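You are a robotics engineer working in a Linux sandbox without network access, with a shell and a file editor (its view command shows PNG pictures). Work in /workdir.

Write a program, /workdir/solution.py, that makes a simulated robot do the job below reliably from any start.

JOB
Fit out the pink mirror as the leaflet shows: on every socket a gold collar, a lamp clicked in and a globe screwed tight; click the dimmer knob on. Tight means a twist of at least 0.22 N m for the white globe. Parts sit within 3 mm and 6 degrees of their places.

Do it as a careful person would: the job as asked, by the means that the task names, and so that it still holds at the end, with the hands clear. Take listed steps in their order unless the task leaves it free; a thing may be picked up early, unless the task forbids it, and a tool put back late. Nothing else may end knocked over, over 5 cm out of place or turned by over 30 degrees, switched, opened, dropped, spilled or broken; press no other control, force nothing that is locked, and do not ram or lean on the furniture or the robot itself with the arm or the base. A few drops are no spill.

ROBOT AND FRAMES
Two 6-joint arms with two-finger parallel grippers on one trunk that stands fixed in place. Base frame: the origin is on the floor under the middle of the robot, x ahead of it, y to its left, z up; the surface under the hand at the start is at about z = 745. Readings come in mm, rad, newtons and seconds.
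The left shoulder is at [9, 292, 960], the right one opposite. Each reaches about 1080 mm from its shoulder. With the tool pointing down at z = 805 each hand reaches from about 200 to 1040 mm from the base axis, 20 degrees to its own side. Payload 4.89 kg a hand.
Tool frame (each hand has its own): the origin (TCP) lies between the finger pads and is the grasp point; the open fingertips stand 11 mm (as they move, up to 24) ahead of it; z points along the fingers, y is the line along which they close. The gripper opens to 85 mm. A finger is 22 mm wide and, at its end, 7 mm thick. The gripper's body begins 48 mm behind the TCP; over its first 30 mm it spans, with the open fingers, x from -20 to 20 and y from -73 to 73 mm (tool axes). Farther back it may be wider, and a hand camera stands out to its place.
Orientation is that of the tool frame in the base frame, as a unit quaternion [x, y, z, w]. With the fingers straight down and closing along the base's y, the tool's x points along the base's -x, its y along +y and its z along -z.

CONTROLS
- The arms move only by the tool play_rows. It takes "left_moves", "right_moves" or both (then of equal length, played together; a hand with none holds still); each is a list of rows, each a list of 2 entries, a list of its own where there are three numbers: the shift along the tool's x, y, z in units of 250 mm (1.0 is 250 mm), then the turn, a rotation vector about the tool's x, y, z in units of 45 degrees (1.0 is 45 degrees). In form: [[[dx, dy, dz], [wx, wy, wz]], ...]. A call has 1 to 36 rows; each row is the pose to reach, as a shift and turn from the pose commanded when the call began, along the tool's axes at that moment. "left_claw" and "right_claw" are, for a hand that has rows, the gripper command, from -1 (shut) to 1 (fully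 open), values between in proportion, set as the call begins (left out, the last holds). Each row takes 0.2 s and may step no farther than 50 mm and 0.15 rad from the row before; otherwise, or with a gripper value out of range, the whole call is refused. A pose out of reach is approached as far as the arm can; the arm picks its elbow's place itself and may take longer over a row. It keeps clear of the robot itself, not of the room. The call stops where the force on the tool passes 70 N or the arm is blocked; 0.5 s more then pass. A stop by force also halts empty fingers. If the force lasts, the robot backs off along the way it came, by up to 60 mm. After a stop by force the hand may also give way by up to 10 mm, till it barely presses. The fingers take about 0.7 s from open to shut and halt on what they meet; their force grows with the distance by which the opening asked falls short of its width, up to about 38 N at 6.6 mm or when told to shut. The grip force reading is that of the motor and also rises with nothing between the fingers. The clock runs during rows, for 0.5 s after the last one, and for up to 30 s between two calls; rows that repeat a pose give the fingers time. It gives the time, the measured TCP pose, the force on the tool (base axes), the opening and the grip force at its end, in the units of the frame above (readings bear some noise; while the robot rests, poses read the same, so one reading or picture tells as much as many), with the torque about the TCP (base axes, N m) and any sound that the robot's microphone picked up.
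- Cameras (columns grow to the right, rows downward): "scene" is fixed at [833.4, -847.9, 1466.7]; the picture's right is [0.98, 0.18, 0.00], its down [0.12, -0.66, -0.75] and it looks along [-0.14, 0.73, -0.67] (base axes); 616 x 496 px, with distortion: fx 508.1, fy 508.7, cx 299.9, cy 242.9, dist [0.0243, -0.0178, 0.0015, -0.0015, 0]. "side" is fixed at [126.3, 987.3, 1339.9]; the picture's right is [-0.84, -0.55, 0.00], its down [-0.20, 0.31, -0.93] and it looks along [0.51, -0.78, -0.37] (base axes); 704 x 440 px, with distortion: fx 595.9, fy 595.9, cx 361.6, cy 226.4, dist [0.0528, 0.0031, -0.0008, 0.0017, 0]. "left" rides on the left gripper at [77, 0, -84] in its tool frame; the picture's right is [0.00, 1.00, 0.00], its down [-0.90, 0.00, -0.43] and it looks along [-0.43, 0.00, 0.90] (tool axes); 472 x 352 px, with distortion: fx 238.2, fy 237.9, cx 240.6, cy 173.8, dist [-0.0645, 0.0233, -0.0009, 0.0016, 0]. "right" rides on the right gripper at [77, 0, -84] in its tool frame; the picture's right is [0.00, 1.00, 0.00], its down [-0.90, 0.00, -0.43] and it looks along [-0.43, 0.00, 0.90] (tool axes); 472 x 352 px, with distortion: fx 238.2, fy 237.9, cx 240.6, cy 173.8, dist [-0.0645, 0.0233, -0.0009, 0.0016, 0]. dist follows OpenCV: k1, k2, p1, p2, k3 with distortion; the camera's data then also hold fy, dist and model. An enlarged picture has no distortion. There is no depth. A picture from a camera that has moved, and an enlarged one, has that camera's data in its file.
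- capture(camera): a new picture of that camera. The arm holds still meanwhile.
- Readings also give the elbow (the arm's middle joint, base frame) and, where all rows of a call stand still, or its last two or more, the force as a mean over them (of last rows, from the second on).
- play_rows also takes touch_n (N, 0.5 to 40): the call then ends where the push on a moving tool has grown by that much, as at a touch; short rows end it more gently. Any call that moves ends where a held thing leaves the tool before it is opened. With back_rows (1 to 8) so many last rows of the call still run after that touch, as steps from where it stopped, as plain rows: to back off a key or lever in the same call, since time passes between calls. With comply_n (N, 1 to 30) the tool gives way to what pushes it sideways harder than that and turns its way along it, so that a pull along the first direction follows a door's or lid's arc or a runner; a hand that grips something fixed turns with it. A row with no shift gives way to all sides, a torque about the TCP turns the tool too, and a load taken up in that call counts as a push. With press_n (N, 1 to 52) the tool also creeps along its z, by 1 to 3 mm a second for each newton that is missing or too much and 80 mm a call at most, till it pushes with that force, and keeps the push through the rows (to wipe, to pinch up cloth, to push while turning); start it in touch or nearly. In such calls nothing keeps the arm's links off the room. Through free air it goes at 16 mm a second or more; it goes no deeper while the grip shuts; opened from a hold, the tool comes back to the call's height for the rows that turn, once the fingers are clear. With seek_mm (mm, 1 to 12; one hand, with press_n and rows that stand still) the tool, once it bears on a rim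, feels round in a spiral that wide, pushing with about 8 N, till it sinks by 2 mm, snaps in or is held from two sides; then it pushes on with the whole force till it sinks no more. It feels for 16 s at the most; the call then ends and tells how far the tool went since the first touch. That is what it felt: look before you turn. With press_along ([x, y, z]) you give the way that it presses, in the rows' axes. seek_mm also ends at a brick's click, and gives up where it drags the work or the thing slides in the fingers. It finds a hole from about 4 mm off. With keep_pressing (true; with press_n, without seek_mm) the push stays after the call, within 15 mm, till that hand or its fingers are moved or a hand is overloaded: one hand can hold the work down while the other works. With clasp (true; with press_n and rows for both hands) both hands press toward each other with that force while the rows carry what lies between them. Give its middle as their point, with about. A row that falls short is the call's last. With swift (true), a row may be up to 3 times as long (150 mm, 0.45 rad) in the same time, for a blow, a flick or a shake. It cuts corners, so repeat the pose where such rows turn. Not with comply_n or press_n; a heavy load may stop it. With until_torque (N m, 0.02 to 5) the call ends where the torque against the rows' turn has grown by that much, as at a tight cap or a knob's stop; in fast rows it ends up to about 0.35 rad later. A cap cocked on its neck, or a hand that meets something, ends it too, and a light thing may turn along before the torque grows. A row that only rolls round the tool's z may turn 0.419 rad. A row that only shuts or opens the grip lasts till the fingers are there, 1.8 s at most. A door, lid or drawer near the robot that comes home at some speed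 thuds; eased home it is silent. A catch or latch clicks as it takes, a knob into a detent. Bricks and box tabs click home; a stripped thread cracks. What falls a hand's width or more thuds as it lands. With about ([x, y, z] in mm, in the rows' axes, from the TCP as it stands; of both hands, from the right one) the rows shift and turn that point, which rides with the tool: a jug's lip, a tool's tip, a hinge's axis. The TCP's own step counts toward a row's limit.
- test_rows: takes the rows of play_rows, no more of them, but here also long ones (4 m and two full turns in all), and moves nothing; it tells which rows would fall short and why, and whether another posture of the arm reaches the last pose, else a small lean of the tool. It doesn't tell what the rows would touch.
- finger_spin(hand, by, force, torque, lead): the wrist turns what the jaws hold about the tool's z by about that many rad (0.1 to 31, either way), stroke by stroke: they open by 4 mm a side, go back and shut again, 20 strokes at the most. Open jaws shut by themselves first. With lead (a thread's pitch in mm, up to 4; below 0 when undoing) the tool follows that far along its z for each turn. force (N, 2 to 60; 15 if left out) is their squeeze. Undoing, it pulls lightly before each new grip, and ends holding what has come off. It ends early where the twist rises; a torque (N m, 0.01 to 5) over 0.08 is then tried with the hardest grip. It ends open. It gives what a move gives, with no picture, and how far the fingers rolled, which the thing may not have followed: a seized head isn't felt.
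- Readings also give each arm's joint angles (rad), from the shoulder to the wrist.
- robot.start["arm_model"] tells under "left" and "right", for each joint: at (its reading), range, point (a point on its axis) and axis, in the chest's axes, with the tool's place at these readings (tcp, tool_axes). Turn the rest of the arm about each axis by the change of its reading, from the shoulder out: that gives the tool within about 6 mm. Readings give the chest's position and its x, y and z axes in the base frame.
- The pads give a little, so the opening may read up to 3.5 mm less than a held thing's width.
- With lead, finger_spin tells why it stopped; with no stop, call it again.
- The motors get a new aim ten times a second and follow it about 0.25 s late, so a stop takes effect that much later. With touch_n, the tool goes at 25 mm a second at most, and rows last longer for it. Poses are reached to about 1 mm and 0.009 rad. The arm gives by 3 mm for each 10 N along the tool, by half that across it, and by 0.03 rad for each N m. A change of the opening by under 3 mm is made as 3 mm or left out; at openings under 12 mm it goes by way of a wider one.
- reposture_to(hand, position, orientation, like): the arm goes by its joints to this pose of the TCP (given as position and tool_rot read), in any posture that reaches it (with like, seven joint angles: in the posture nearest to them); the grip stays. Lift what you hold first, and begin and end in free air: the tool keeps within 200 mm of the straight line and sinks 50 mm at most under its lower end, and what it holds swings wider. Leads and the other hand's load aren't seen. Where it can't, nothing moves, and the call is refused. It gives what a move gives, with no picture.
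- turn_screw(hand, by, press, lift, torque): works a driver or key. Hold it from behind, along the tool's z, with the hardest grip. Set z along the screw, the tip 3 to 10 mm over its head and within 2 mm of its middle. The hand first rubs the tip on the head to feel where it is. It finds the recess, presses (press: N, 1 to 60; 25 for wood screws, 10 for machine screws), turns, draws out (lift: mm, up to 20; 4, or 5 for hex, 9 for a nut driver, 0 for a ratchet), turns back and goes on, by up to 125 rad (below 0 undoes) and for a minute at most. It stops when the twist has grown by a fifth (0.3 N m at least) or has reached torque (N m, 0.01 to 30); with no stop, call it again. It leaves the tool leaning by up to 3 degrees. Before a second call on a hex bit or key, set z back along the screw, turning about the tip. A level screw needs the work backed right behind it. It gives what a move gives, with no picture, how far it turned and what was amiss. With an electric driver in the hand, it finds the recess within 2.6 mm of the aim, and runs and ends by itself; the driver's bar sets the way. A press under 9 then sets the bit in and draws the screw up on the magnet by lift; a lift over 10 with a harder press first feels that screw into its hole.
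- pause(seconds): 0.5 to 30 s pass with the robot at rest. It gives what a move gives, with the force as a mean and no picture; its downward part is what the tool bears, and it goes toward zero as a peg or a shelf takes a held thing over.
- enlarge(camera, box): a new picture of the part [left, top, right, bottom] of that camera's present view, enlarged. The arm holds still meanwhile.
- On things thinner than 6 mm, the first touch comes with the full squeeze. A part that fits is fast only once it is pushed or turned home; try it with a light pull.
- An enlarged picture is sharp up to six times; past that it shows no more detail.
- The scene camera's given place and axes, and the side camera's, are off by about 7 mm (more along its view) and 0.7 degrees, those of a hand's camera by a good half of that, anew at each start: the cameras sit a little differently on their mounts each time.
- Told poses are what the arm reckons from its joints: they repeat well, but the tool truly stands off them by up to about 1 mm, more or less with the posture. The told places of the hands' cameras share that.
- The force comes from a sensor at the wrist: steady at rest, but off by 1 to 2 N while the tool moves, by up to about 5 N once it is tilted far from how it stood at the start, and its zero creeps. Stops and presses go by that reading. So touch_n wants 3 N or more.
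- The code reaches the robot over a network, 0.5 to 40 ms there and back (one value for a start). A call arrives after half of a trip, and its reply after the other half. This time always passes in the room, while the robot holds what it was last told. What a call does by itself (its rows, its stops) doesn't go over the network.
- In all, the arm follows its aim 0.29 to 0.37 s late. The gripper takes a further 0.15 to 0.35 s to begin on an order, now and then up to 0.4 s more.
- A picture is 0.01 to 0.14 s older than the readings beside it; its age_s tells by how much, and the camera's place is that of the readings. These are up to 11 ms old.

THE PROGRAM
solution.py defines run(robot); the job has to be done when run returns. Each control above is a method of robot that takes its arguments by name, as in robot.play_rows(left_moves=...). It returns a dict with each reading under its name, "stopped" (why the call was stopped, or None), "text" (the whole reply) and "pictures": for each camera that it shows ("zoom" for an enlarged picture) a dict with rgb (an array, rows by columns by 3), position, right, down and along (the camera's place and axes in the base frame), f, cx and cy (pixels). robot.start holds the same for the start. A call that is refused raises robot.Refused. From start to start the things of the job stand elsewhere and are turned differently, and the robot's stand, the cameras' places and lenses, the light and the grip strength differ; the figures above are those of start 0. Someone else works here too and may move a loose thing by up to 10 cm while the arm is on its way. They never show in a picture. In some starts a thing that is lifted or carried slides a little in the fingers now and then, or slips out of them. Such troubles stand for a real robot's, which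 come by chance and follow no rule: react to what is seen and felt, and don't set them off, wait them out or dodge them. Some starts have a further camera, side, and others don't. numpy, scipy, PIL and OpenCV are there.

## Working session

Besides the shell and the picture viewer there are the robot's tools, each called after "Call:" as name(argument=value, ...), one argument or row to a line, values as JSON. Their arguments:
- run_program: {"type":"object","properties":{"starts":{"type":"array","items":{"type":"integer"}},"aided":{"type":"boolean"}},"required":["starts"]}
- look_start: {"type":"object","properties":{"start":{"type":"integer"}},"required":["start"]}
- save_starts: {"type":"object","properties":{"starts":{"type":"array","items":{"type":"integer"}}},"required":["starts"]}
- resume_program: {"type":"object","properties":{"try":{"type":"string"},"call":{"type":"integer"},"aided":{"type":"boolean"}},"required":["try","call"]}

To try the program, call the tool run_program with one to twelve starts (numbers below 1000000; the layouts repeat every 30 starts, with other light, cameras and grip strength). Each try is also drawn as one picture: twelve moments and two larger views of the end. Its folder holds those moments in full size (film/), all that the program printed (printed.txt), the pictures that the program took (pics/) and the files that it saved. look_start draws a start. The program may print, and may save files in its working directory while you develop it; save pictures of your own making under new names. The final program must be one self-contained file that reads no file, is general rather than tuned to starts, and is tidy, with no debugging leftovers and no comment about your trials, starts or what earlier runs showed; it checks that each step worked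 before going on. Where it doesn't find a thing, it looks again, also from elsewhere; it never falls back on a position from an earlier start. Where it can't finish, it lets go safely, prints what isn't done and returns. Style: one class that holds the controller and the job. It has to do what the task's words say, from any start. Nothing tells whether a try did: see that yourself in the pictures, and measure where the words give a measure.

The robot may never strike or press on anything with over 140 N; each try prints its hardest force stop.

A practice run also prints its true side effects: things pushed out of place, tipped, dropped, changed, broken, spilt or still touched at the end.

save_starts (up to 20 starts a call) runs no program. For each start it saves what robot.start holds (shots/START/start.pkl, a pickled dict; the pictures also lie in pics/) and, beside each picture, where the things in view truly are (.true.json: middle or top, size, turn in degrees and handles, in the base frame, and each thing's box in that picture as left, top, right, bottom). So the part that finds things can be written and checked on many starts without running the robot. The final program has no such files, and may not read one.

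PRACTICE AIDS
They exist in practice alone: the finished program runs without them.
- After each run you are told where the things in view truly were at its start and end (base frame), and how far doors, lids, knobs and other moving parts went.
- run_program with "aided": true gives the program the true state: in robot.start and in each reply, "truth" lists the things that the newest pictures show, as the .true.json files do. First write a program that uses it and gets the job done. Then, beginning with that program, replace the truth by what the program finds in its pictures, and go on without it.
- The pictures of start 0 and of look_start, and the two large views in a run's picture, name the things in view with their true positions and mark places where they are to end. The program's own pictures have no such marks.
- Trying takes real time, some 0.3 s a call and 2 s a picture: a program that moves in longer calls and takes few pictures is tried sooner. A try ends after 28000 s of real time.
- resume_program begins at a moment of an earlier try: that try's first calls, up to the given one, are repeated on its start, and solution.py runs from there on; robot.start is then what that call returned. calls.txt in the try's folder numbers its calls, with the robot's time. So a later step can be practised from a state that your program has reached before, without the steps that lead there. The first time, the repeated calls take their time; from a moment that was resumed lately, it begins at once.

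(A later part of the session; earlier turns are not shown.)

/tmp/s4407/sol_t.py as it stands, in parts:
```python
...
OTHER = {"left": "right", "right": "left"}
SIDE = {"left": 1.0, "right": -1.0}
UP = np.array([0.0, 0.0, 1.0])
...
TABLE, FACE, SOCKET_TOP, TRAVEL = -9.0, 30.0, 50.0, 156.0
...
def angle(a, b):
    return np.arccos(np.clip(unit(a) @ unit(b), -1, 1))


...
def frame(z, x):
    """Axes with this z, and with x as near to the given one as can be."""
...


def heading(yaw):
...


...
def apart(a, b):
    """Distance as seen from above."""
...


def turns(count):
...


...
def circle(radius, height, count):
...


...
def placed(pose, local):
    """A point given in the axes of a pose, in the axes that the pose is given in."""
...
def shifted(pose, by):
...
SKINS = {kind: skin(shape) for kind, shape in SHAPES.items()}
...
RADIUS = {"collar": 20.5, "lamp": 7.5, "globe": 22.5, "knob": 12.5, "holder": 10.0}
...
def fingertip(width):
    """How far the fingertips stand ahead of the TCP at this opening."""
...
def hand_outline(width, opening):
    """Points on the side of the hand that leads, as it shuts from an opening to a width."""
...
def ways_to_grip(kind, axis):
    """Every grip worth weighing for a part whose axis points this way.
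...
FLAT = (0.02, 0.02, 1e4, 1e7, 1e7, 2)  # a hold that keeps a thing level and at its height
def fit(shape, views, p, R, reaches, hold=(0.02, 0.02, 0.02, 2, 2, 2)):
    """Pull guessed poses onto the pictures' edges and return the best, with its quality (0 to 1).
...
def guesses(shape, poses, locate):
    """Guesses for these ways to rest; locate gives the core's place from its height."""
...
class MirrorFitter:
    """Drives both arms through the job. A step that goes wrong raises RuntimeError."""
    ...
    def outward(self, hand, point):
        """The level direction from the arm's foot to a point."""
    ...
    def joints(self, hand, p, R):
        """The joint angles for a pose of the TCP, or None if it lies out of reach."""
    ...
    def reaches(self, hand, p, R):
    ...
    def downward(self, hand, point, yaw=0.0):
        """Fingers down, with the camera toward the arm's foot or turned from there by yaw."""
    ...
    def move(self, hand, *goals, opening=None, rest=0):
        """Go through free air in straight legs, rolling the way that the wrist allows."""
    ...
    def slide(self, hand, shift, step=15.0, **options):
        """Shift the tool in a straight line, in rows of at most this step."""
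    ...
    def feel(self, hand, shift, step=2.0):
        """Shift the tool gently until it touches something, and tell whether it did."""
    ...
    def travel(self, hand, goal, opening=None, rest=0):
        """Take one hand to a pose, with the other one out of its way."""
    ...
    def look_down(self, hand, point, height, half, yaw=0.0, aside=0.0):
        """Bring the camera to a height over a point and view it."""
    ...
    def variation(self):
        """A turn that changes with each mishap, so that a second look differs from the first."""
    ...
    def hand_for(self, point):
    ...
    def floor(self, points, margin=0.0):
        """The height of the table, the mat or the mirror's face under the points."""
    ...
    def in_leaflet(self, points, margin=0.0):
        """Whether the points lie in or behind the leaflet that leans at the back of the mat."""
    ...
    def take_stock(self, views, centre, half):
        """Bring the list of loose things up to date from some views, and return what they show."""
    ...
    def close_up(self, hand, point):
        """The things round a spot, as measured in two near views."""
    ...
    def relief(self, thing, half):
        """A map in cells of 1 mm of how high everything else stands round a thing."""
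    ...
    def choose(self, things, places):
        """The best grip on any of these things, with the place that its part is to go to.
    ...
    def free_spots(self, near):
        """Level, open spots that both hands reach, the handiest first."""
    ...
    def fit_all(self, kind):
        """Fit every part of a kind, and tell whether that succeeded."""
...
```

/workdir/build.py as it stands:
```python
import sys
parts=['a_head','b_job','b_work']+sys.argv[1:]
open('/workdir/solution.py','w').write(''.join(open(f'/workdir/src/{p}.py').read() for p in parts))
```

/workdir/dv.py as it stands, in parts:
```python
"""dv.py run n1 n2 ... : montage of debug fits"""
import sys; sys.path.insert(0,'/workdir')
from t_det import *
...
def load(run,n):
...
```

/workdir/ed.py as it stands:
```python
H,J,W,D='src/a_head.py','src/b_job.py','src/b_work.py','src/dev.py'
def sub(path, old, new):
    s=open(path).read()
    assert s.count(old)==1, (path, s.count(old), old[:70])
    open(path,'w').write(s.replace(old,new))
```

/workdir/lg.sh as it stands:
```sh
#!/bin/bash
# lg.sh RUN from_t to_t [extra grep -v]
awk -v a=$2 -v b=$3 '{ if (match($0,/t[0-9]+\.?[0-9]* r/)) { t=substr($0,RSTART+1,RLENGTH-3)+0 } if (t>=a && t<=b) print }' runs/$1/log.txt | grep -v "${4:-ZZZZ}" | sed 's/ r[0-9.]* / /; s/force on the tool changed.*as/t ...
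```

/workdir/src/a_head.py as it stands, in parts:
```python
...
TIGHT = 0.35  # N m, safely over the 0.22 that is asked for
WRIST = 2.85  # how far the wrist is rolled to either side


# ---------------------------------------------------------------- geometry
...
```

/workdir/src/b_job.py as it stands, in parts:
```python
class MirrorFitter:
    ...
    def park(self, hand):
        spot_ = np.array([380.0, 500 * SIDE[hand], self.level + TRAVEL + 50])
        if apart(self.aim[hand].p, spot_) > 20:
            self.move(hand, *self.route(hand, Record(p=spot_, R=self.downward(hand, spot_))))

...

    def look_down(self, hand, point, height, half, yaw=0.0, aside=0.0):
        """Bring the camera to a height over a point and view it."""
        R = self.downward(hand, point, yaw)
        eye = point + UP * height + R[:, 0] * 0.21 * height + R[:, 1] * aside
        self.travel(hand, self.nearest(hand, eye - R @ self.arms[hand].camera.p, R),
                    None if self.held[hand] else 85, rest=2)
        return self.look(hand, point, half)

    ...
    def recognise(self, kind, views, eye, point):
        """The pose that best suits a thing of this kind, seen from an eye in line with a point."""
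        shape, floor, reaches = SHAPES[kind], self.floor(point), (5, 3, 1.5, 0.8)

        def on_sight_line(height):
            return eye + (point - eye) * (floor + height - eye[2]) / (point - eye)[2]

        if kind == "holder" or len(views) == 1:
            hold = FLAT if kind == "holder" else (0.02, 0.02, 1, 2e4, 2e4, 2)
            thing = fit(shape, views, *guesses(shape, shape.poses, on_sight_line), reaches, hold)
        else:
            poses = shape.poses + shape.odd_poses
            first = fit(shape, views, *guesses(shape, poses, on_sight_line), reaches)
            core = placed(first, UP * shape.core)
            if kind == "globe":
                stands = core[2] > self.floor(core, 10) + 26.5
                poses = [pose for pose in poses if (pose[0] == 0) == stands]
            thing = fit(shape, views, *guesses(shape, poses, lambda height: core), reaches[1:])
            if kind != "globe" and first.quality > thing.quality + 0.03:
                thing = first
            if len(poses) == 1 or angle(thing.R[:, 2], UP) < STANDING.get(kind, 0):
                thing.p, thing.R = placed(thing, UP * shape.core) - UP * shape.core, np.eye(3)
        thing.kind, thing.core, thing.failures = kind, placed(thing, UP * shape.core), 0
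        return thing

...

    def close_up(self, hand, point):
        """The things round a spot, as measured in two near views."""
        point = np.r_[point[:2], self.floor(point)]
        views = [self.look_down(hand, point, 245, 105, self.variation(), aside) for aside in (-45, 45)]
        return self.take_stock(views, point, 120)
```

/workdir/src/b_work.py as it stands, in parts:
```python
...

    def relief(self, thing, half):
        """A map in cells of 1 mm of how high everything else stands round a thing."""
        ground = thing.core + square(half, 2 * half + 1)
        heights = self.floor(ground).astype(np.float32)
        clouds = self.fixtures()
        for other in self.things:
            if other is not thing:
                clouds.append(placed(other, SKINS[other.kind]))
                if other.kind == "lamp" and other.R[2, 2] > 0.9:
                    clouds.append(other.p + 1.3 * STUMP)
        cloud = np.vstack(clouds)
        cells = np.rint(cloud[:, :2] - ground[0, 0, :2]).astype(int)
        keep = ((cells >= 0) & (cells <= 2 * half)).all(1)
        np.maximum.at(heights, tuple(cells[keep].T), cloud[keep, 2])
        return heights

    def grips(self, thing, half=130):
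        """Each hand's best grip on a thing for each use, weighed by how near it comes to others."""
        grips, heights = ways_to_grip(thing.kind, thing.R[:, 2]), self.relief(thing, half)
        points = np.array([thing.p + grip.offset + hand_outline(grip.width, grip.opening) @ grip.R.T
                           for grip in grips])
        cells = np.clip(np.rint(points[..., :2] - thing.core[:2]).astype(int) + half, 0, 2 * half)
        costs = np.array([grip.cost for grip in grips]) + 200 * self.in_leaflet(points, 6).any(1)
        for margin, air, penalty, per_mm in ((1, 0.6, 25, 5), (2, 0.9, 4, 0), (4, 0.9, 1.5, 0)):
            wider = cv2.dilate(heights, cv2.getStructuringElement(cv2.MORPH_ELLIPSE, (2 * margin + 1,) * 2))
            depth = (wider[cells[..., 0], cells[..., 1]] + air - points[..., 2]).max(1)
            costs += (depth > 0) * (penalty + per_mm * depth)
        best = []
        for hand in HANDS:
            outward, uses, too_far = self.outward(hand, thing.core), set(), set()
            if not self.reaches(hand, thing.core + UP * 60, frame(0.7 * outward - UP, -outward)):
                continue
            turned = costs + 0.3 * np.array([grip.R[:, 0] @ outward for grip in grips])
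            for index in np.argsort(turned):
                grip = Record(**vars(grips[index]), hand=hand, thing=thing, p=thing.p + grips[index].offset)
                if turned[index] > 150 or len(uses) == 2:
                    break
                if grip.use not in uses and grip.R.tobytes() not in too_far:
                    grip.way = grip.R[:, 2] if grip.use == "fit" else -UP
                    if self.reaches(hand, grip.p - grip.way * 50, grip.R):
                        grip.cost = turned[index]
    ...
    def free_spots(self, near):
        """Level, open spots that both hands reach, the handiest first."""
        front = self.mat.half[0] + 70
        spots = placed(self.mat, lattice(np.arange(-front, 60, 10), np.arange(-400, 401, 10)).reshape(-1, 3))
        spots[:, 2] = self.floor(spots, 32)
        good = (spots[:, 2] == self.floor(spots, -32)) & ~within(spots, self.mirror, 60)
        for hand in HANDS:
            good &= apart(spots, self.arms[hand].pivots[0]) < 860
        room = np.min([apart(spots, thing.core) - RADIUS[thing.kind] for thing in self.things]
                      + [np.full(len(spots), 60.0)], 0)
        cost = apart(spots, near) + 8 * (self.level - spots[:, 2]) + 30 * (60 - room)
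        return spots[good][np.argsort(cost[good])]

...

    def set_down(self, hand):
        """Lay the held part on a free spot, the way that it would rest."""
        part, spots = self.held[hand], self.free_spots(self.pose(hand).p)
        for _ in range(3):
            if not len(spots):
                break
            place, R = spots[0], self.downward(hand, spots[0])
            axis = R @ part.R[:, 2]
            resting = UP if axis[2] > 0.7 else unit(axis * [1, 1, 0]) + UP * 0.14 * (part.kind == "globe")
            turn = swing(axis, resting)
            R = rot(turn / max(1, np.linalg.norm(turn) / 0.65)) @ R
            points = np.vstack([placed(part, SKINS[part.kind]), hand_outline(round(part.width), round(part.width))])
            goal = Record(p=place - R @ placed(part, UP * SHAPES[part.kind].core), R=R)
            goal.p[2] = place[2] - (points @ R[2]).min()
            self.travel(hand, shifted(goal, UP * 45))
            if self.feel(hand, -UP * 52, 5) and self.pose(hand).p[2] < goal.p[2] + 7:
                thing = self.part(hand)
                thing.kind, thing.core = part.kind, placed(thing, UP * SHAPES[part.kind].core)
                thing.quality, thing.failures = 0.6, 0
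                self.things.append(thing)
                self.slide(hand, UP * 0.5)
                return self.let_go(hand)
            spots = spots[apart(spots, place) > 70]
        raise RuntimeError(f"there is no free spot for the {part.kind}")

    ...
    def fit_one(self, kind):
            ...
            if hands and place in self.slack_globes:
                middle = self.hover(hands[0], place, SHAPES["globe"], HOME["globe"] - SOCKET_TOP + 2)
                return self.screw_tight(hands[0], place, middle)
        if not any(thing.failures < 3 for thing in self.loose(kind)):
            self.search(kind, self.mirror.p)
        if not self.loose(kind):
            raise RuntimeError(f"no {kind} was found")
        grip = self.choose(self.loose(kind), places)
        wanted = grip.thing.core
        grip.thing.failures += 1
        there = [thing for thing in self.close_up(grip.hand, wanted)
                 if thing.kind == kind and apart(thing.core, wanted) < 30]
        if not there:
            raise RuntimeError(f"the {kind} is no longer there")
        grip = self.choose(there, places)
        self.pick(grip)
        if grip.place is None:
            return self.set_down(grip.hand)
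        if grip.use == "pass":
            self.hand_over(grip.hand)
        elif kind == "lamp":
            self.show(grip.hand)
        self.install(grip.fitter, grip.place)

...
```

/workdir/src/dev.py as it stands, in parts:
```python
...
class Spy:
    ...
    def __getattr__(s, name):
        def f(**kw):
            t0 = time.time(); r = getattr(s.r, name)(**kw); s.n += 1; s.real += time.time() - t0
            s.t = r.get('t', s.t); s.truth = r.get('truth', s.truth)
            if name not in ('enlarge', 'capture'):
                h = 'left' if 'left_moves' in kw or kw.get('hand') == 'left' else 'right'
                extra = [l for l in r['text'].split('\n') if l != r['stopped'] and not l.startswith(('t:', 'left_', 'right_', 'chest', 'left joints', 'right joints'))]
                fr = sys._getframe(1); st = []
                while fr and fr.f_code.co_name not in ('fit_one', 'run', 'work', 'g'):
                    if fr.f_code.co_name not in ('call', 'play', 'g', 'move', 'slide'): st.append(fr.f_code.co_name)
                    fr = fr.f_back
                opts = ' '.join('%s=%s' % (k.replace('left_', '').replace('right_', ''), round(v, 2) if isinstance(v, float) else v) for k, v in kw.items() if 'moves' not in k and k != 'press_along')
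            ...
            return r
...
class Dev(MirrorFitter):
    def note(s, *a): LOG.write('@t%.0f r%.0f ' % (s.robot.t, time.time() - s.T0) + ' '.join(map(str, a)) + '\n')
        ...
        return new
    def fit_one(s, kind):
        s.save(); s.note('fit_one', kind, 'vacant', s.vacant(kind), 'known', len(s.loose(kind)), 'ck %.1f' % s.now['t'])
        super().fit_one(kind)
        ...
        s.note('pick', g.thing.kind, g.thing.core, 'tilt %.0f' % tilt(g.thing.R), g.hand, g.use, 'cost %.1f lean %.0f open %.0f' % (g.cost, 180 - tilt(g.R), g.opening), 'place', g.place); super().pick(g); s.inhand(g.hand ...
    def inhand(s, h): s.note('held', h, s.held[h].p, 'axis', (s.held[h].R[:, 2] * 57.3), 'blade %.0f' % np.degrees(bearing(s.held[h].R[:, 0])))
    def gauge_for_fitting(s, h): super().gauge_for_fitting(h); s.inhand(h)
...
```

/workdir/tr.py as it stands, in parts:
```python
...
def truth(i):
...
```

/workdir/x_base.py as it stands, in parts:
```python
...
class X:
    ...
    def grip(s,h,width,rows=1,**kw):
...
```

```bash
cd /workdir; cat > /tmp/e.py <<'E'
import sys; sys.path.insert(0,'/workdir')
from ed import *
sub(J,'np.array([380.0, 500 * SIDE[hand], self.level + TRAVEL + 50])','np.array([450.0, 740 * SIDE[hand], self.level + TRAVEL + 50])')
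sub(J,'''    def look_down(self, hand, point, height, half, yaw=0.0, aside=0.0):
        """Bring the camera to a height over a point and view it."""
        R = self.downward(hand, point, yaw)
        eye = point + UP * height + R[:, 0] * 0.21 * height + R[:, 1] * aside
''','''    def look_down(self, hand, point, height, half, yaw=0.0, aside=0.0, back=0.0):
        """Bring the camera to a height over a point and view it."""
        R = self.downward(hand, point, yaw)
        eye = point + R @ [0.21 * height + back, aside, -height]
''')
sub(J,'''        if kind == "holder" or len(views) == 1:
            hold = FLAT if kind == "holder" else (0.02, 0.02, 1, 2e4, 2e4, 2)
            thing = fit(shape, views, *guesses(shape, shape.poses, on_sight_line), reaches, hold)
        else:
''','''        def resting(hold):
            return fit(shape, views, *guesses(shape, shape.poses, on_sight_line), reaches, hold)

        if kind == "holder":
            thing = resting(FLAT)
        elif len(views) == 1:
            thing = resting((0.02, 0.02, 1, 2e4, 2e4, 2))
        else:
''')
sub(J,'''                thing = first
''','''                thing = first
            if kind == "lamp":
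                level = resting((0.02, 0.02, 300, 2e4, 2e4, 2))
                thing = level if level.quality > max(0.3, thing.quality - 0.13) else thing
''')
sub(J,'''    def close_up(self, hand, point):
        """The things round a spot, as measured in two near views."""
        point = np.r_[point[:2], self.floor(point)]
        views = [self.look_down(hand, point, 245, 105, self.variation(), aside) for aside in (-45, 45)]
        return self.take_stock(views, point, 120)''','''    def close_up(self, hand, thing):
        """What lies round a thing, as measured in near views. A slender lamp takes a third view."""
        point = np.r_[thing.core[:2], self.floor(thing.core)]
        offsets = [(-45, 0), (45, 0)] + [(0, 70)] * (thing.kind == "lamp")
        views = [self.look_down(hand, point, 245, 105, self.variation(), *offset) for offset in offsets]
        return self.take_stock(views, point, 120)''')
sub(W,'''    def relief(self, thing, half):
        """A map in cells of 1 mm of how high everything else stands round a thing."""
''','''    def relief(self, thing, half=130):
        """A function that tells how high all else stands within a margin of points near a thing."""
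''')
sub(W,'''        np.maximum.at(heights, tuple(cells[keep].T), cloud[keep, 2])
        return heights

    def grips(self, thing, half=130):''','''        np.maximum.at(heights, tuple(cells[keep].T), cloud[keep, 2])

        def height(points, margin):
            disc = cv2.getStructuringElement(cv2.MORPH_ELLIPSE, (2 * margin + 1,) * 2)
            under = np.clip(np.rint(points[..., :2] - ground[0, 0, :2]).astype(int), 0, 2 * half)
            return cv2.dilate(heights, disc)[under[..., 0], under[..., 1]]

        return height

    def grips(self, thing):''')
sub(W,'''        grips, heights = ways_to_grip(thing.kind, thing.R[:, 2]), self.relief(thing, half)''','''        grips, height = ways_to_grip(thing.kind, thing.R[:, 2]), self.relief(thing)''')
sub(W,'''        cells = np.clip(np.rint(points[..., :2] - thing.core[:2]).astype(int) + half, 0, 2 * half)
''','')
sub(W,'''            wider = cv2.dilate(heights, cv2.getStructuringElement(cv2.MORPH_ELLIPSE, (2 * margin + 1,) * 2))
            depth = (wider[cells[..., 0], cells[..., 1]] + air - points[..., 2]).max(1)
''','''            depth = (height(points, margin) + air - points[..., 2]).max(1)
''')
sub(W,'''            if not self.reaches(hand, thing.core + UP * 60, frame(0.7 * outward - UP, -outward)):
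                continue
''','''            if (apart(thing.core, self.arms[OTHER[hand]].pivots[0]) < ELBOW_ROOM
                    or not self.reaches(hand, thing.core + UP * 60, frame(0.7 * outward - UP, -outward))):
                continue
''')
sub(H,'''WRIST = 2.85  # how far the wrist is rolled to either side
''','''WRIST = 2.85  # how far the wrist is rolled to either side
ELBOW_ROOM = 415.0  # a hand takes nothing that lies nearer than this to the other arm's foot
''')
sub(W,'front = self.mat.half[0] + 70','front = self.mat.half[0] + 100')
sub(W,'''            good &= apart(spots, self.arms[hand].pivots[0]) < 860
''','''            distance = apart(spots, self.arms[hand].pivots[0])
            good &= (distance > ELBOW_ROOM + 20) & (distance < 860)
''')
sub(W,'''    def set_down(self, hand):''','''    def nudge(self, hand, thing, by=25.0):
        """Push a hemmed-in part toward open ground with shut fingers, if there is a way to."""
        height, body = self.relief(thing), placed(thing, SKINS[thing.kind][::5])
        pushes = []
        for way in heading(turns(24)):
            side = np.cross(UP, way)
            R = frame(-UP, side if side @ self.outward(hand, thing.core) < 0 else -side)
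            path = np.outer(np.linspace(0, by + 4, 8), way)[:, None]
            ahead = (body - thing.core)[np.abs((body - thing.core) @ side) < 12] @ way
            start = thing.core + way * (ahead.min() - 11.5)
            fingers = start + path + hand_outline(0, 0) @ R.T
            start[2] += (height(fingers, 2) + 0.8 - fingers[..., 2]).max()
            bite = body[:, 2].max() - start[2] + fingertip(0)
            if (bite > 3 and (height(body + path[2:], 1) < body[:, 2] + 3).all()
                    and not self.in_leaflet(fingers, 6).any() and self.reaches(hand, start + UP * 40, R)):
                around = thing.core + way * by + circle(RADIUS[thing.kind] + 20, 0, 24)
                crowding = np.mean(height(around, 4) > body[:, 2].min() + 4)
                pushes.append(Record(p=start, R=R, way=way,
                                     cost=20 * crowding - min(bite, 8) + 0.5 * abs(way @ thing.R[:, 2])))
        if pushes:
            push = min(pushes, key=lambda push: push.cost)
            self.travel(hand, shifted(push, UP * 40), 0)
            if self.feel(hand, -UP * 40, 5):
                self.slide(hand, UP)
            self.feel(hand, push.way * (by + 4), 4)
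            self.move(hand, shifted(self.aim[hand], UP * 45 - push.way * 2))
            thing.p, thing.core, thing.failures = thing.p + push.way * by, thing.core + push.way * by, 0
        return bool(pushes)

    def set_down(self, hand):''')
sub(W,'''        wanted = grip.thing.core
        grip.thing.failures += 1
        there = [thing for thing in self.close_up(grip.hand, wanted)
                 if thing.kind == kind and apart(thing.core, wanted) < 30]
''','''        wanted = grip.thing
        wanted.failures += 1
        there = [thing for thing in self.close_up(grip.hand, wanted)
                 if thing.kind == kind and apart(thing.core, wanted.core) < 30]
''')
sub(W,'''        grip = self.choose(there, places)
''','''        grip = self.choose(there, places)
        if (grip.cost > CLASH or wanted.failures % 3 == 0) and self.nudge(grip.hand, grip.thing):
            return
''')
sub(W,'((1, 0.6, 25, 5), (2','((1, 0.6, CLASH + 1, 5), (2')
sub(H,'''ELBOW_ROOM = 415.0''','''CLASH = 24.0  # a grip that costs more than this would touch something
ELBOW_ROOM = 415.0''')
sub(D,'''    def inhand(s, h):''','''    def nudge(s, h, t):
        c = t.core.copy(); s.note('nudge', h, t.kind, c); r = super().nudge(h, t); s.note('nudged', r, t.core - c); return r
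    def inhand(s, h):''')
E
python3 /tmp/e.py; cat > t_plan.py <<'E'
"""t_plan.py RUN n : replay a close-up, list grips and the nudge"""
from dv import *
import glob
run,n=sys.argv[1:3]; d=load(run,n)
j=MirrorFitter(Record(start=pickle.load(open('shots/0/start.pkl','rb'))))
for k in('level','mat','mirror','fitted'): setattr(j,k,d[k])
for t in j.take_stock(d['V'],d['centre'],d['half']):
    if t.kind=='holder' or apart(t.core,d['centre'])>30: continue
    print(t.kind,t.core,t.R[:,2].round(2),'q%.2f'%t.quality)
    for g in j.grips(t): print('  ',g.hand,g.use,'%.1f'%g.cost,'open',g.opening,'lean %.0f'%np.degrees(angle(g.R[:,2],-UP)),'tip',g.p+g.R[:,2]*fingertip(g.width),'h %.0f'%((g.p+g.R[:,2]*fingertip(g.width)-t.p)@t.R[:,2]))
    j.travel=lambda h,g,o: (print('   push from',g.p-UP*64.3),j.aim.__setitem__(h,g)); j.feel=lambda h,s,st: print('   feel',s); j.move=lambda *a:0
    t0=time.time(); j.nudge(j.hand_for(t.core),t); print(time.time()-t0)
    print('spots',j.free_spots(t.core)[:3])
E
for n in 75 77 79 163 59 65; do python3 t_plan.py 017_start43 $n; done; python3 t_plan.py 015_start33 70
```

```text
lamp [540.2 456.5 751.5] [ 0.9  0.4 -0.1] q0.38
   left shift 49.8 open 21 lean 24 tip [547.5 459.9 749. ] h 26
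   left pass 52.6 open 28 lean 0 tip [524.  448.7 750.2] h 0
   right shift 76.5 open 28 lean 24 tip [520.2 447.  750.7] h -4
   right pass 77.3 open 28 lean 24 tip [524.8 449.  750.4] h 1
   push from [549.5 440.3 754.3]
   feel [ -0.  -0. -40.]
   feel [-14.5  25.1   0. ]
0.029708385467529297
spots [[503.  311.  753.5]
 [523.  301.  753.5]
 [513.  301.  753.5]]
lamp [540.3 456.4 751.5] [ 0.9  0.5 -0.1] q0.48
   left shift 49.0 open 21 lean 24 tip [547.5 460.2 749.1] h 26
   left pass 52.6 open 28 lean 0 tip [524.5 448.  750.2] h 0
   right shift 76.5 open 28 lean 24 tip [520.8 446.2 750.7] h -4
   right pass 77.2 open 28 lean 24 tip [525.2 448.4 750.4] h 1
   push from [549.7 440.2 754.3]
   feel [ -0.  -0. -40.]
   feel [-14.5  25.1   0. ]
0.02540278434753418
spots [[503.  311.  753.5]
 [523.  301.  753.5]
 [513.  301.  753.5]]
lamp [541.4 454.5 751.5] [ 0.9  0.5 -0.1] q0.54
   left shift 51.9 open 28 lean 0 tip [520.9 444.1 750.5] h -5
   left pass 52.6 open 28 lean 0 tip [525.3 446.4 750.2] h 0
   right shift 76.5 open 28 lean 24 tip [521.6 444.7 750.7] h -4
   right pass 77.3 open 28 lean 24 tip [526.1 446.8 750.4] h 1
   push from [550.6 438.4 754.3]
   feel [ -0.  -0. -40.]
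   feel [-14.5  25.1   0. ]
0.02517223358154297
spots [[503.  311.  753.5]
 [523.  301.  753.5]
 [513.  301.  753.5]]
lamp [540.7 454.4 751.5] [ 0.9  0.5 -0.1] q0.39
   left shift 51.9 open 28 lean 0 tip [520.5 443.5 750.5] h -5
   left pass 52.6 open 28 lean 0 tip [524.9 445.9 750.2] h 0
   right shift 76.5 open 28 lean 24 tip [521.2 444.1 750.7] h -4
   right pass 77.3 open 28 lean 24 tip [525.7 446.3 750.4] h 1
   push from [550.1 438.2 754.3]
   feel [ -0.  -0. -40.]
   feel [-14.5  25.1   0. ]
0.02454352378845215
spots [[503.  311.  753.5]
 [523.  301.  753.5]
 [513.  301.  753.5]]
lamp [491.3 329.4 760.5] [-0.3 -1.  -0.1] q0.42
   left shift 2.7 open 48 lean 0 tip [493.6 337.6 754.8] h 10
   left pass 67.9 open 28 lean 0 tip [496.2 346.7 759.2] h 0
   right shift 2.9 open 48 lean 0 tip [493.6 337.6 754.8] h 10
   right pass 68.1 open 28 lean 0 tip [496.2 346.7 759.2] h 0
0.013939380645751953
spots [[423.  171.  744.5]
 [423.  161.  744.5]
 [413.  161.  744.5]]
lamp [566.5 233.3 760.5] [-1.   0.1 -0.1] q0.55
   left shift 2.9 open 48 lean 0 tip [574.9 232.1 754.7] h 10
   left pass 128.7 open 21 lean 12 tip [584.7 230.6 759.3] h -0
   right shift 2.7 open 48 lean 0 tip [574.9 232.1 754.7] h 10
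   right pass 44.3 open 21 lean 0 tip [584.3 230.7 759.2] h 0
   push from [603.  223.6 754.3]
   feel [ -0.  -0. -40.]
   feel [-28.    7.5   0. ]
0.022290468215942383
spots [[423.  171.  744.5]
 [423.  161.  744.5]
 [423.  151.  744.5]]
lamp [498.4 112.3 751.7] [-0.1  1.  -0.1] q0.47
   left shift 3.8 open 48 lean 0 tip [492.9 103.5 745.9] h 10
   left pass 53.1 open 28 lean 0 tip [499.5  94.4 750.4] h 0
   right shift 3.8 open 48 lean 0 tip [492.9 103.5 745.9] h 10
   right pass 52.7 open 28 lean 0 tip [499.5  94.4 750.4] h 0
   push from [518.1 112.3 754.5]
   feel [ -0.  -0. -40.]
   feel [-29.   0.   0.]
0.0333714485168457
spots [[442.5  51.9 744.7]
 [412.6  82.  744.7]
 [473.1 181.7 744.7]]
```

```bash
cd /workdir; python3 - <<'E'
from ed import *
sub(D,'''    def fit_one(s, kind):
''','''    def fit_all(s, kind):
        try: return super().fit_all(kind)
        except InterruptedError: s.note('GIVING UP'); return False
    def fit_one(s, kind):
        if s.mishaps > 11: raise InterruptedError
''')
sub(D,"""if l != r['stopped'] and not l.startswith(('t:',""","""if l != r['stopped'] and not l.startswith(('t:', 'stops so far',""")
E
python3 build.py dev d_full
```

```text
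(no output)
```

Call:
run_program(
  starts=[73],
)

```text
start 73: the program ran to its end; ended at 1573 s after 788 calls; force stops 0; side effects: none; picture: runs/018_start73/film.png
truly, at the start (base frame, mm): pink vanity mirror middle [605.0, 60.0, 779.0], turned -90.0 degrees; gold collar middle [716.0, 448.0, 756.0], turned 67.0 degrees; gold collar middle [751.0, 358.0, 758.0], turned -175.0 degrees; gold collar middle [756.0, 166.0, 758.0], turned 166.0 degrees; gold collar middle [586.0, 371.0, 758.0], turned -179.0 degrees; gold collar middle [656.0, 333.0, 758.0], turned -90.0 degrees; gold collar middle [654.0, 276.0, 758.0], turned -99.0 degrees; yellow lamp capsule middle [795.0, 310.0, 758.0], turned -21.0 degrees; white globe middle [720.0, -130.0, 775.0], turned -138.0 degrees; yellow lamp capsule middle [613.0, 425.0, 761.0], turned 77.0 degrees; white globe middle [783.0, -232.0, 775.0], turned 180.0 degrees; yellow lamp capsule middle [575.0, 232.0, 761.0], turned -99.0 degrees; white globe middle [804.0, -325.0, 767.0], turned 79.0 degrees; yellow lamp capsule middle [494.0, 339.0, 761.0], turned -29.0 degrees; white globe middle [627.0, -123.0, 775.0], turned 89.0 degrees; yellow lamp capsule middle [440.0, 449.0, 752.0], turned -3.0 degrees
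truly, at the end (base frame, mm): pink vanity mirror middle [606.0, 60.0, 779.0], turned -90.0 degrees; gold collar middle [527.0, -55.0, 788.0], turned -67.0 degrees; gold collar middle [605.0, -55.0, 788.0], turned 145.0 degrees; gold collar middle [683.0, -54.0, 788.0], turned 143.0 degrees; gold collar middle [527.0, 175.0, 788.0], turned -132.0 degrees; gold collar middle [605.0, 175.0, 788.0], turned -99.0 degrees; gold collar middle [683.0, 175.0, 788.0], turned -90.0 degrees; yellow lamp capsule middle [684.0, -55.0, 814.0], turned 90.0 degrees; white globe middle [720.0, -130.0, 775.0], turned -138.0 degrees; yellow lamp capsule middle [684.0, 175.0, 814.0], turned 90.0 degrees; white globe middle [783.0, -232.0, 775.0], turned 180.0 degrees; yellow lamp capsule middle [606.0, -55.0, 814.0], turned 95.0 degrees; white globe middle [804.0, -325.0, 767.0], turned 79.0 degrees; yellow lamp capsule middle [606.0, 175.0, 814.0], turned 91.0 degrees; white globe middle [627.0, -123.0, 775.0], turned 89.0 degrees; yellow lamp capsule middle [440.0, 449.0, 752.0], turned -3.0 degrees
Mishap: no lamp can be reached
Mishap: no lamp can be reached
Mishap: no lamp can be reached
Mishap: no lamp can be reached
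Mishap: no lamp can be reached
Mishap: no lamp can be reached
Mishap: no lamp can be reached
Mishap: no lamp can be reached
Mishap: no lamp can be reached
Mishap: no lamp can be reached
Mishap: no lamp can be reached
Mishap: no lamp can be reached
Not done: 0 collar(s), 1 lamp(s), 6 globe(s), 1 knob(s) still to fit, 0 globe(s) not tight.
sim 1573.0 real 1841 mishaps 12
```

```bash
cd /workdir; grep '^@' runs/018_start73/log.txt | grep -v 'held\|middle\|DONE\|install' | cut -c1-170 | sed -n 14,52p; W=150 ./lg.sh 018_start73 0 2000 | grep -A9 '@.* nudge '
```

```text
@t213 r275 fit_one collar vacant [5] known 1 ck 212.8
@t218 r281 pick collar [715.  449.  757.1] tilt 19 left fit cost 2.6 lean 19 open 54 place 5
@t240 r311 fit_one lamp vacant [0, 1, 2, 3, 4, 5] known 6 ck 239.5
@t246 r321 pick lamp [621.1 425.8 760.8] tilt 93 left pass cost -0.2 lean 0 open 28 place 0
@t285 r384 fit_one lamp vacant [1, 2, 3, 4, 5] known 5 ck 284.9
@t298 r398 pick lamp [801.9 313.2 753.3] tilt 114 left pass cost 2.8 lean 0 open 28 place 1
@t341 r465 fit_one lamp vacant [2, 3, 4, 5] known 4 ck 340.8
@t352 r478 pick lamp [490.9 331.6 760.8] tilt 93 left shift cost 2.7 lean 0 open 48 place None
@t368 r499 fit_one lamp vacant [2, 3, 4, 5] known 4 ck 367.8
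@t374 r507 pick lamp [422.6 171.5 751.8] tilt 93 left pass cost 2.7 lean 0 open 21 place 2
@t416 r575 fit_one lamp vacant [3, 4, 5] known 3 ck 416.3
@t422 r582 pick lamp [565.3 233.3 760.8] tilt 93 right shift cost 2.7 lean 0 open 48 place None
@t439 r604 fit_one lamp vacant [3, 4, 5] known 3 ck 438.8
@t445 r613 pick lamp [421.8 169.4 751.8] tilt 93 right pass cost 2.2 lean 0 open 28 place 3
@t492 r710 fit_one lamp vacant [4, 5] known 2 ck 492.5
@t500 r722 nudge left lamp [539.9 457.3 751.8]
@t508 r733 nudged True [-12.5  21.7   0. ]
@t508 r733 fit_one lamp vacant [4, 5] known 2 ck 508.2
@t514 r742 pick lamp [537.6 461.6 751.8] tilt 93 left shift cost 8.6 lean 12 open 21 place None
@t532 r767 fit_one lamp vacant [4, 5] known 2 ck 531.9
@t538 r774 pick lamp [419.1 172.5 751.8] tilt 93 left pass cost -0.2 lean 0 open 28 place 4
@t578 r837 fit_one lamp vacant [5] known 1 ck 578.0
@t578 r837 TROUBLE RuntimeError no lamp can be reached
@t580 r838 fit_one lamp vacant [5] known 1 ck 580.3
@t580 r839 TROUBLE RuntimeError no lamp can be reached
@t583 r840 fit_one lamp vacant [5] known 1 ck 582.6
@t698 r946 TROUBLE RuntimeError no lamp can be reached
@t698 r946 fit_one lamp vacant [5] known 1 ck 697.7
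@t793 r1036 TROUBLE RuntimeError no lamp can be reached
@t793 r1036 fit_one lamp vacant [5] known 1 ck 793.3
@t883 r1130 TROUBLE RuntimeError no lamp can be reached
@t883 r1130 fit_one lamp vacant [5] known 1 ck 882.7
@t990 r1246 TROUBLE RuntimeError no lamp can be reached
@t990 r1246 fit_one lamp vacant [5] known 1 ck 990.1
@t1081 r1349 TROUBLE RuntimeError no lamp can be reached
@t1081 r1349 fit_one lamp vacant [5] known 1 ck 1081.1
@t1174 r1435 TROUBLE RuntimeError no lamp can be reached
@t1174 r1435 fit_one lamp vacant [5] known 1 ck 1174.5
@t1286 r1549 TROUBLE RuntimeError no lamp can be reached
@t500 nudge left lamp [539.9 457.3 751.8]
 #350 t503.4 travel<nudge l n7 claw=-1.0 p[548.7 440.8 819.4] F[-1.3 -0.5 0.3] T0.0 w0.0/26 q0.21 
 #351 t505.8 feel<nudge l n9 touch_n=5 p[548.7 441.2 779.1] F[-1.4 0.3 0.4] T0.01 w0.0/26 q0.20 
 #352 t507.4 feel<nudge l n8 touch_n=5 p[543.6 450.5 779.6] F[-1.2 -0.4 -0.6] T0.0 w0.0/27 q0.18 row 5 (left) touch w 
 #353 t508.2 nudge<nudge l n1 p[544.6 449.3 823.9] F[-1.0 0.6 -0.1] T0.0 w0.0/27 q0.18 
@t508 nudged True [-12.5 21.7 0. ]
@t508 fit_one lamp vacant [4 5] known 2 ck 508.2
 #354 t510.7 travel<look_down l n8 claw=1.0 p[558.3 436.7 906.4] F[-1.4 -0.4 0.4] T0.01 w85.3/0 q-0.18 
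 #356 t512.5 travel<look_down l n6 claw=1.0 p[547.4 526.2 906.0] F[-0.6 -0.8 0.1] T0.01 w85.3/0 q-0.36 
 #358 t514.4 travel<look_down l n6 claw=1.0 p[483.1 473.1 906.0] F[-0.5 0.0 0.1] T0.01 w85.3/0 q-0.32 
```

```bash
cd /workdir; cat tr.py; python3 - <<'E'
from t_det import *
print(truth(13)[7:9])
s=pickle.load(open('shots/0/start.pkl','rb')); j=MirrorFitter(Record(start=s))
for x in (330,360,400,441,480,520):
    c=np.array([x,441,751.]); o=j.outward('left',c)
    print(x,[None if (q:=j.joints('left',c+UP*z,frame(l*o-UP,-o))) is None else q[[1,3,4]].round(2) for l,z in ((0.7,60),(0,18),(0,160),(-0.4,60))])
E
```

```text
import json,glob,pickle
def truth(i):
    seen={}
    for f in sorted(glob.glob(f'shots/{i}/pics/*.true.json')):
        for t in json.load(open(f))['things']:
            seen[(t['name'],tuple(t['centre']))]=t
    return list(seen.values())
if __name__=='__main__':
    import collections
    names=collections.Counter()
    for i in range(30):
        T=truth(i)
        s=pickle.load(open(f'shots/{i}/start.pkl','rb'))
        c=collections.Counter(t['name'] for t in T)
        names.update(c)
        m=[t for t in T if 'mirror' in t['name']][0]
        print(i,len(T),list(c.values()),m['centre'],m['yaw'],m['size'],m['foot_top_z'],list(s['pictures']),s['left_position'],s['right_position'],s['chest position'])
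    print(names)
    for i in (1,2,4):
        for t in truth(i): print(i,t['name'],t['centre'],t['size'],t['yaw'],t['tilt'],t['foot_top_z'])
[{'name': 'yellow lamp capsule', 'centre': [795.0, 310.0, 758.0], 'size': [15.0, 15.0, 35.0], 'yaw': -21.0, 'tilt': 114, 'foot_top_z': [742.0, 773.0], 'box': [236, 251, 251, 260]}, {'name': 'white globe', 'centre': [720.0, -130.0, 775.0], 'size': [45.0, 43.0, 53.0], 'yaw': -138.0, 'tilt': 82, 'foot_top_z': [750.0, 799.0], 'box': [411, 184, 430, 202]}]
330 [None, array([0. , 2.8, 2.8]), array([-0.5,  2.6,  2. ]), array([0. , 2.5, 2.1])]
360 [None, array([0.1, 2.7, 2.8]), array([-0.4,  2.5,  2.1]), array([0.1, 2.4, 2.1])]
400 [None, array([0.2, 2.6, 2.8]), array([-0.3,  2.4,  2.2]), array([0.2, 2.3, 2.1])]
441 [None, array([0.2, 2.5, 2.7]), array([-0.1,  2.3,  2.2]), array([0.2, 2.2, 2.1])]
480 [array([0.4, 2.8, 3.7]), array([0.3, 2.4, 2.7]), array([-0. ,  2.2,  2.2]), array([0.3, 2.1, 2. ])]
520 [array([0.4, 2.6, 3.6]), array([0.4, 2.3, 2.6]), array([0.1, 2.1, 2.2]), array([0.4, 2. , 2. ])]
```

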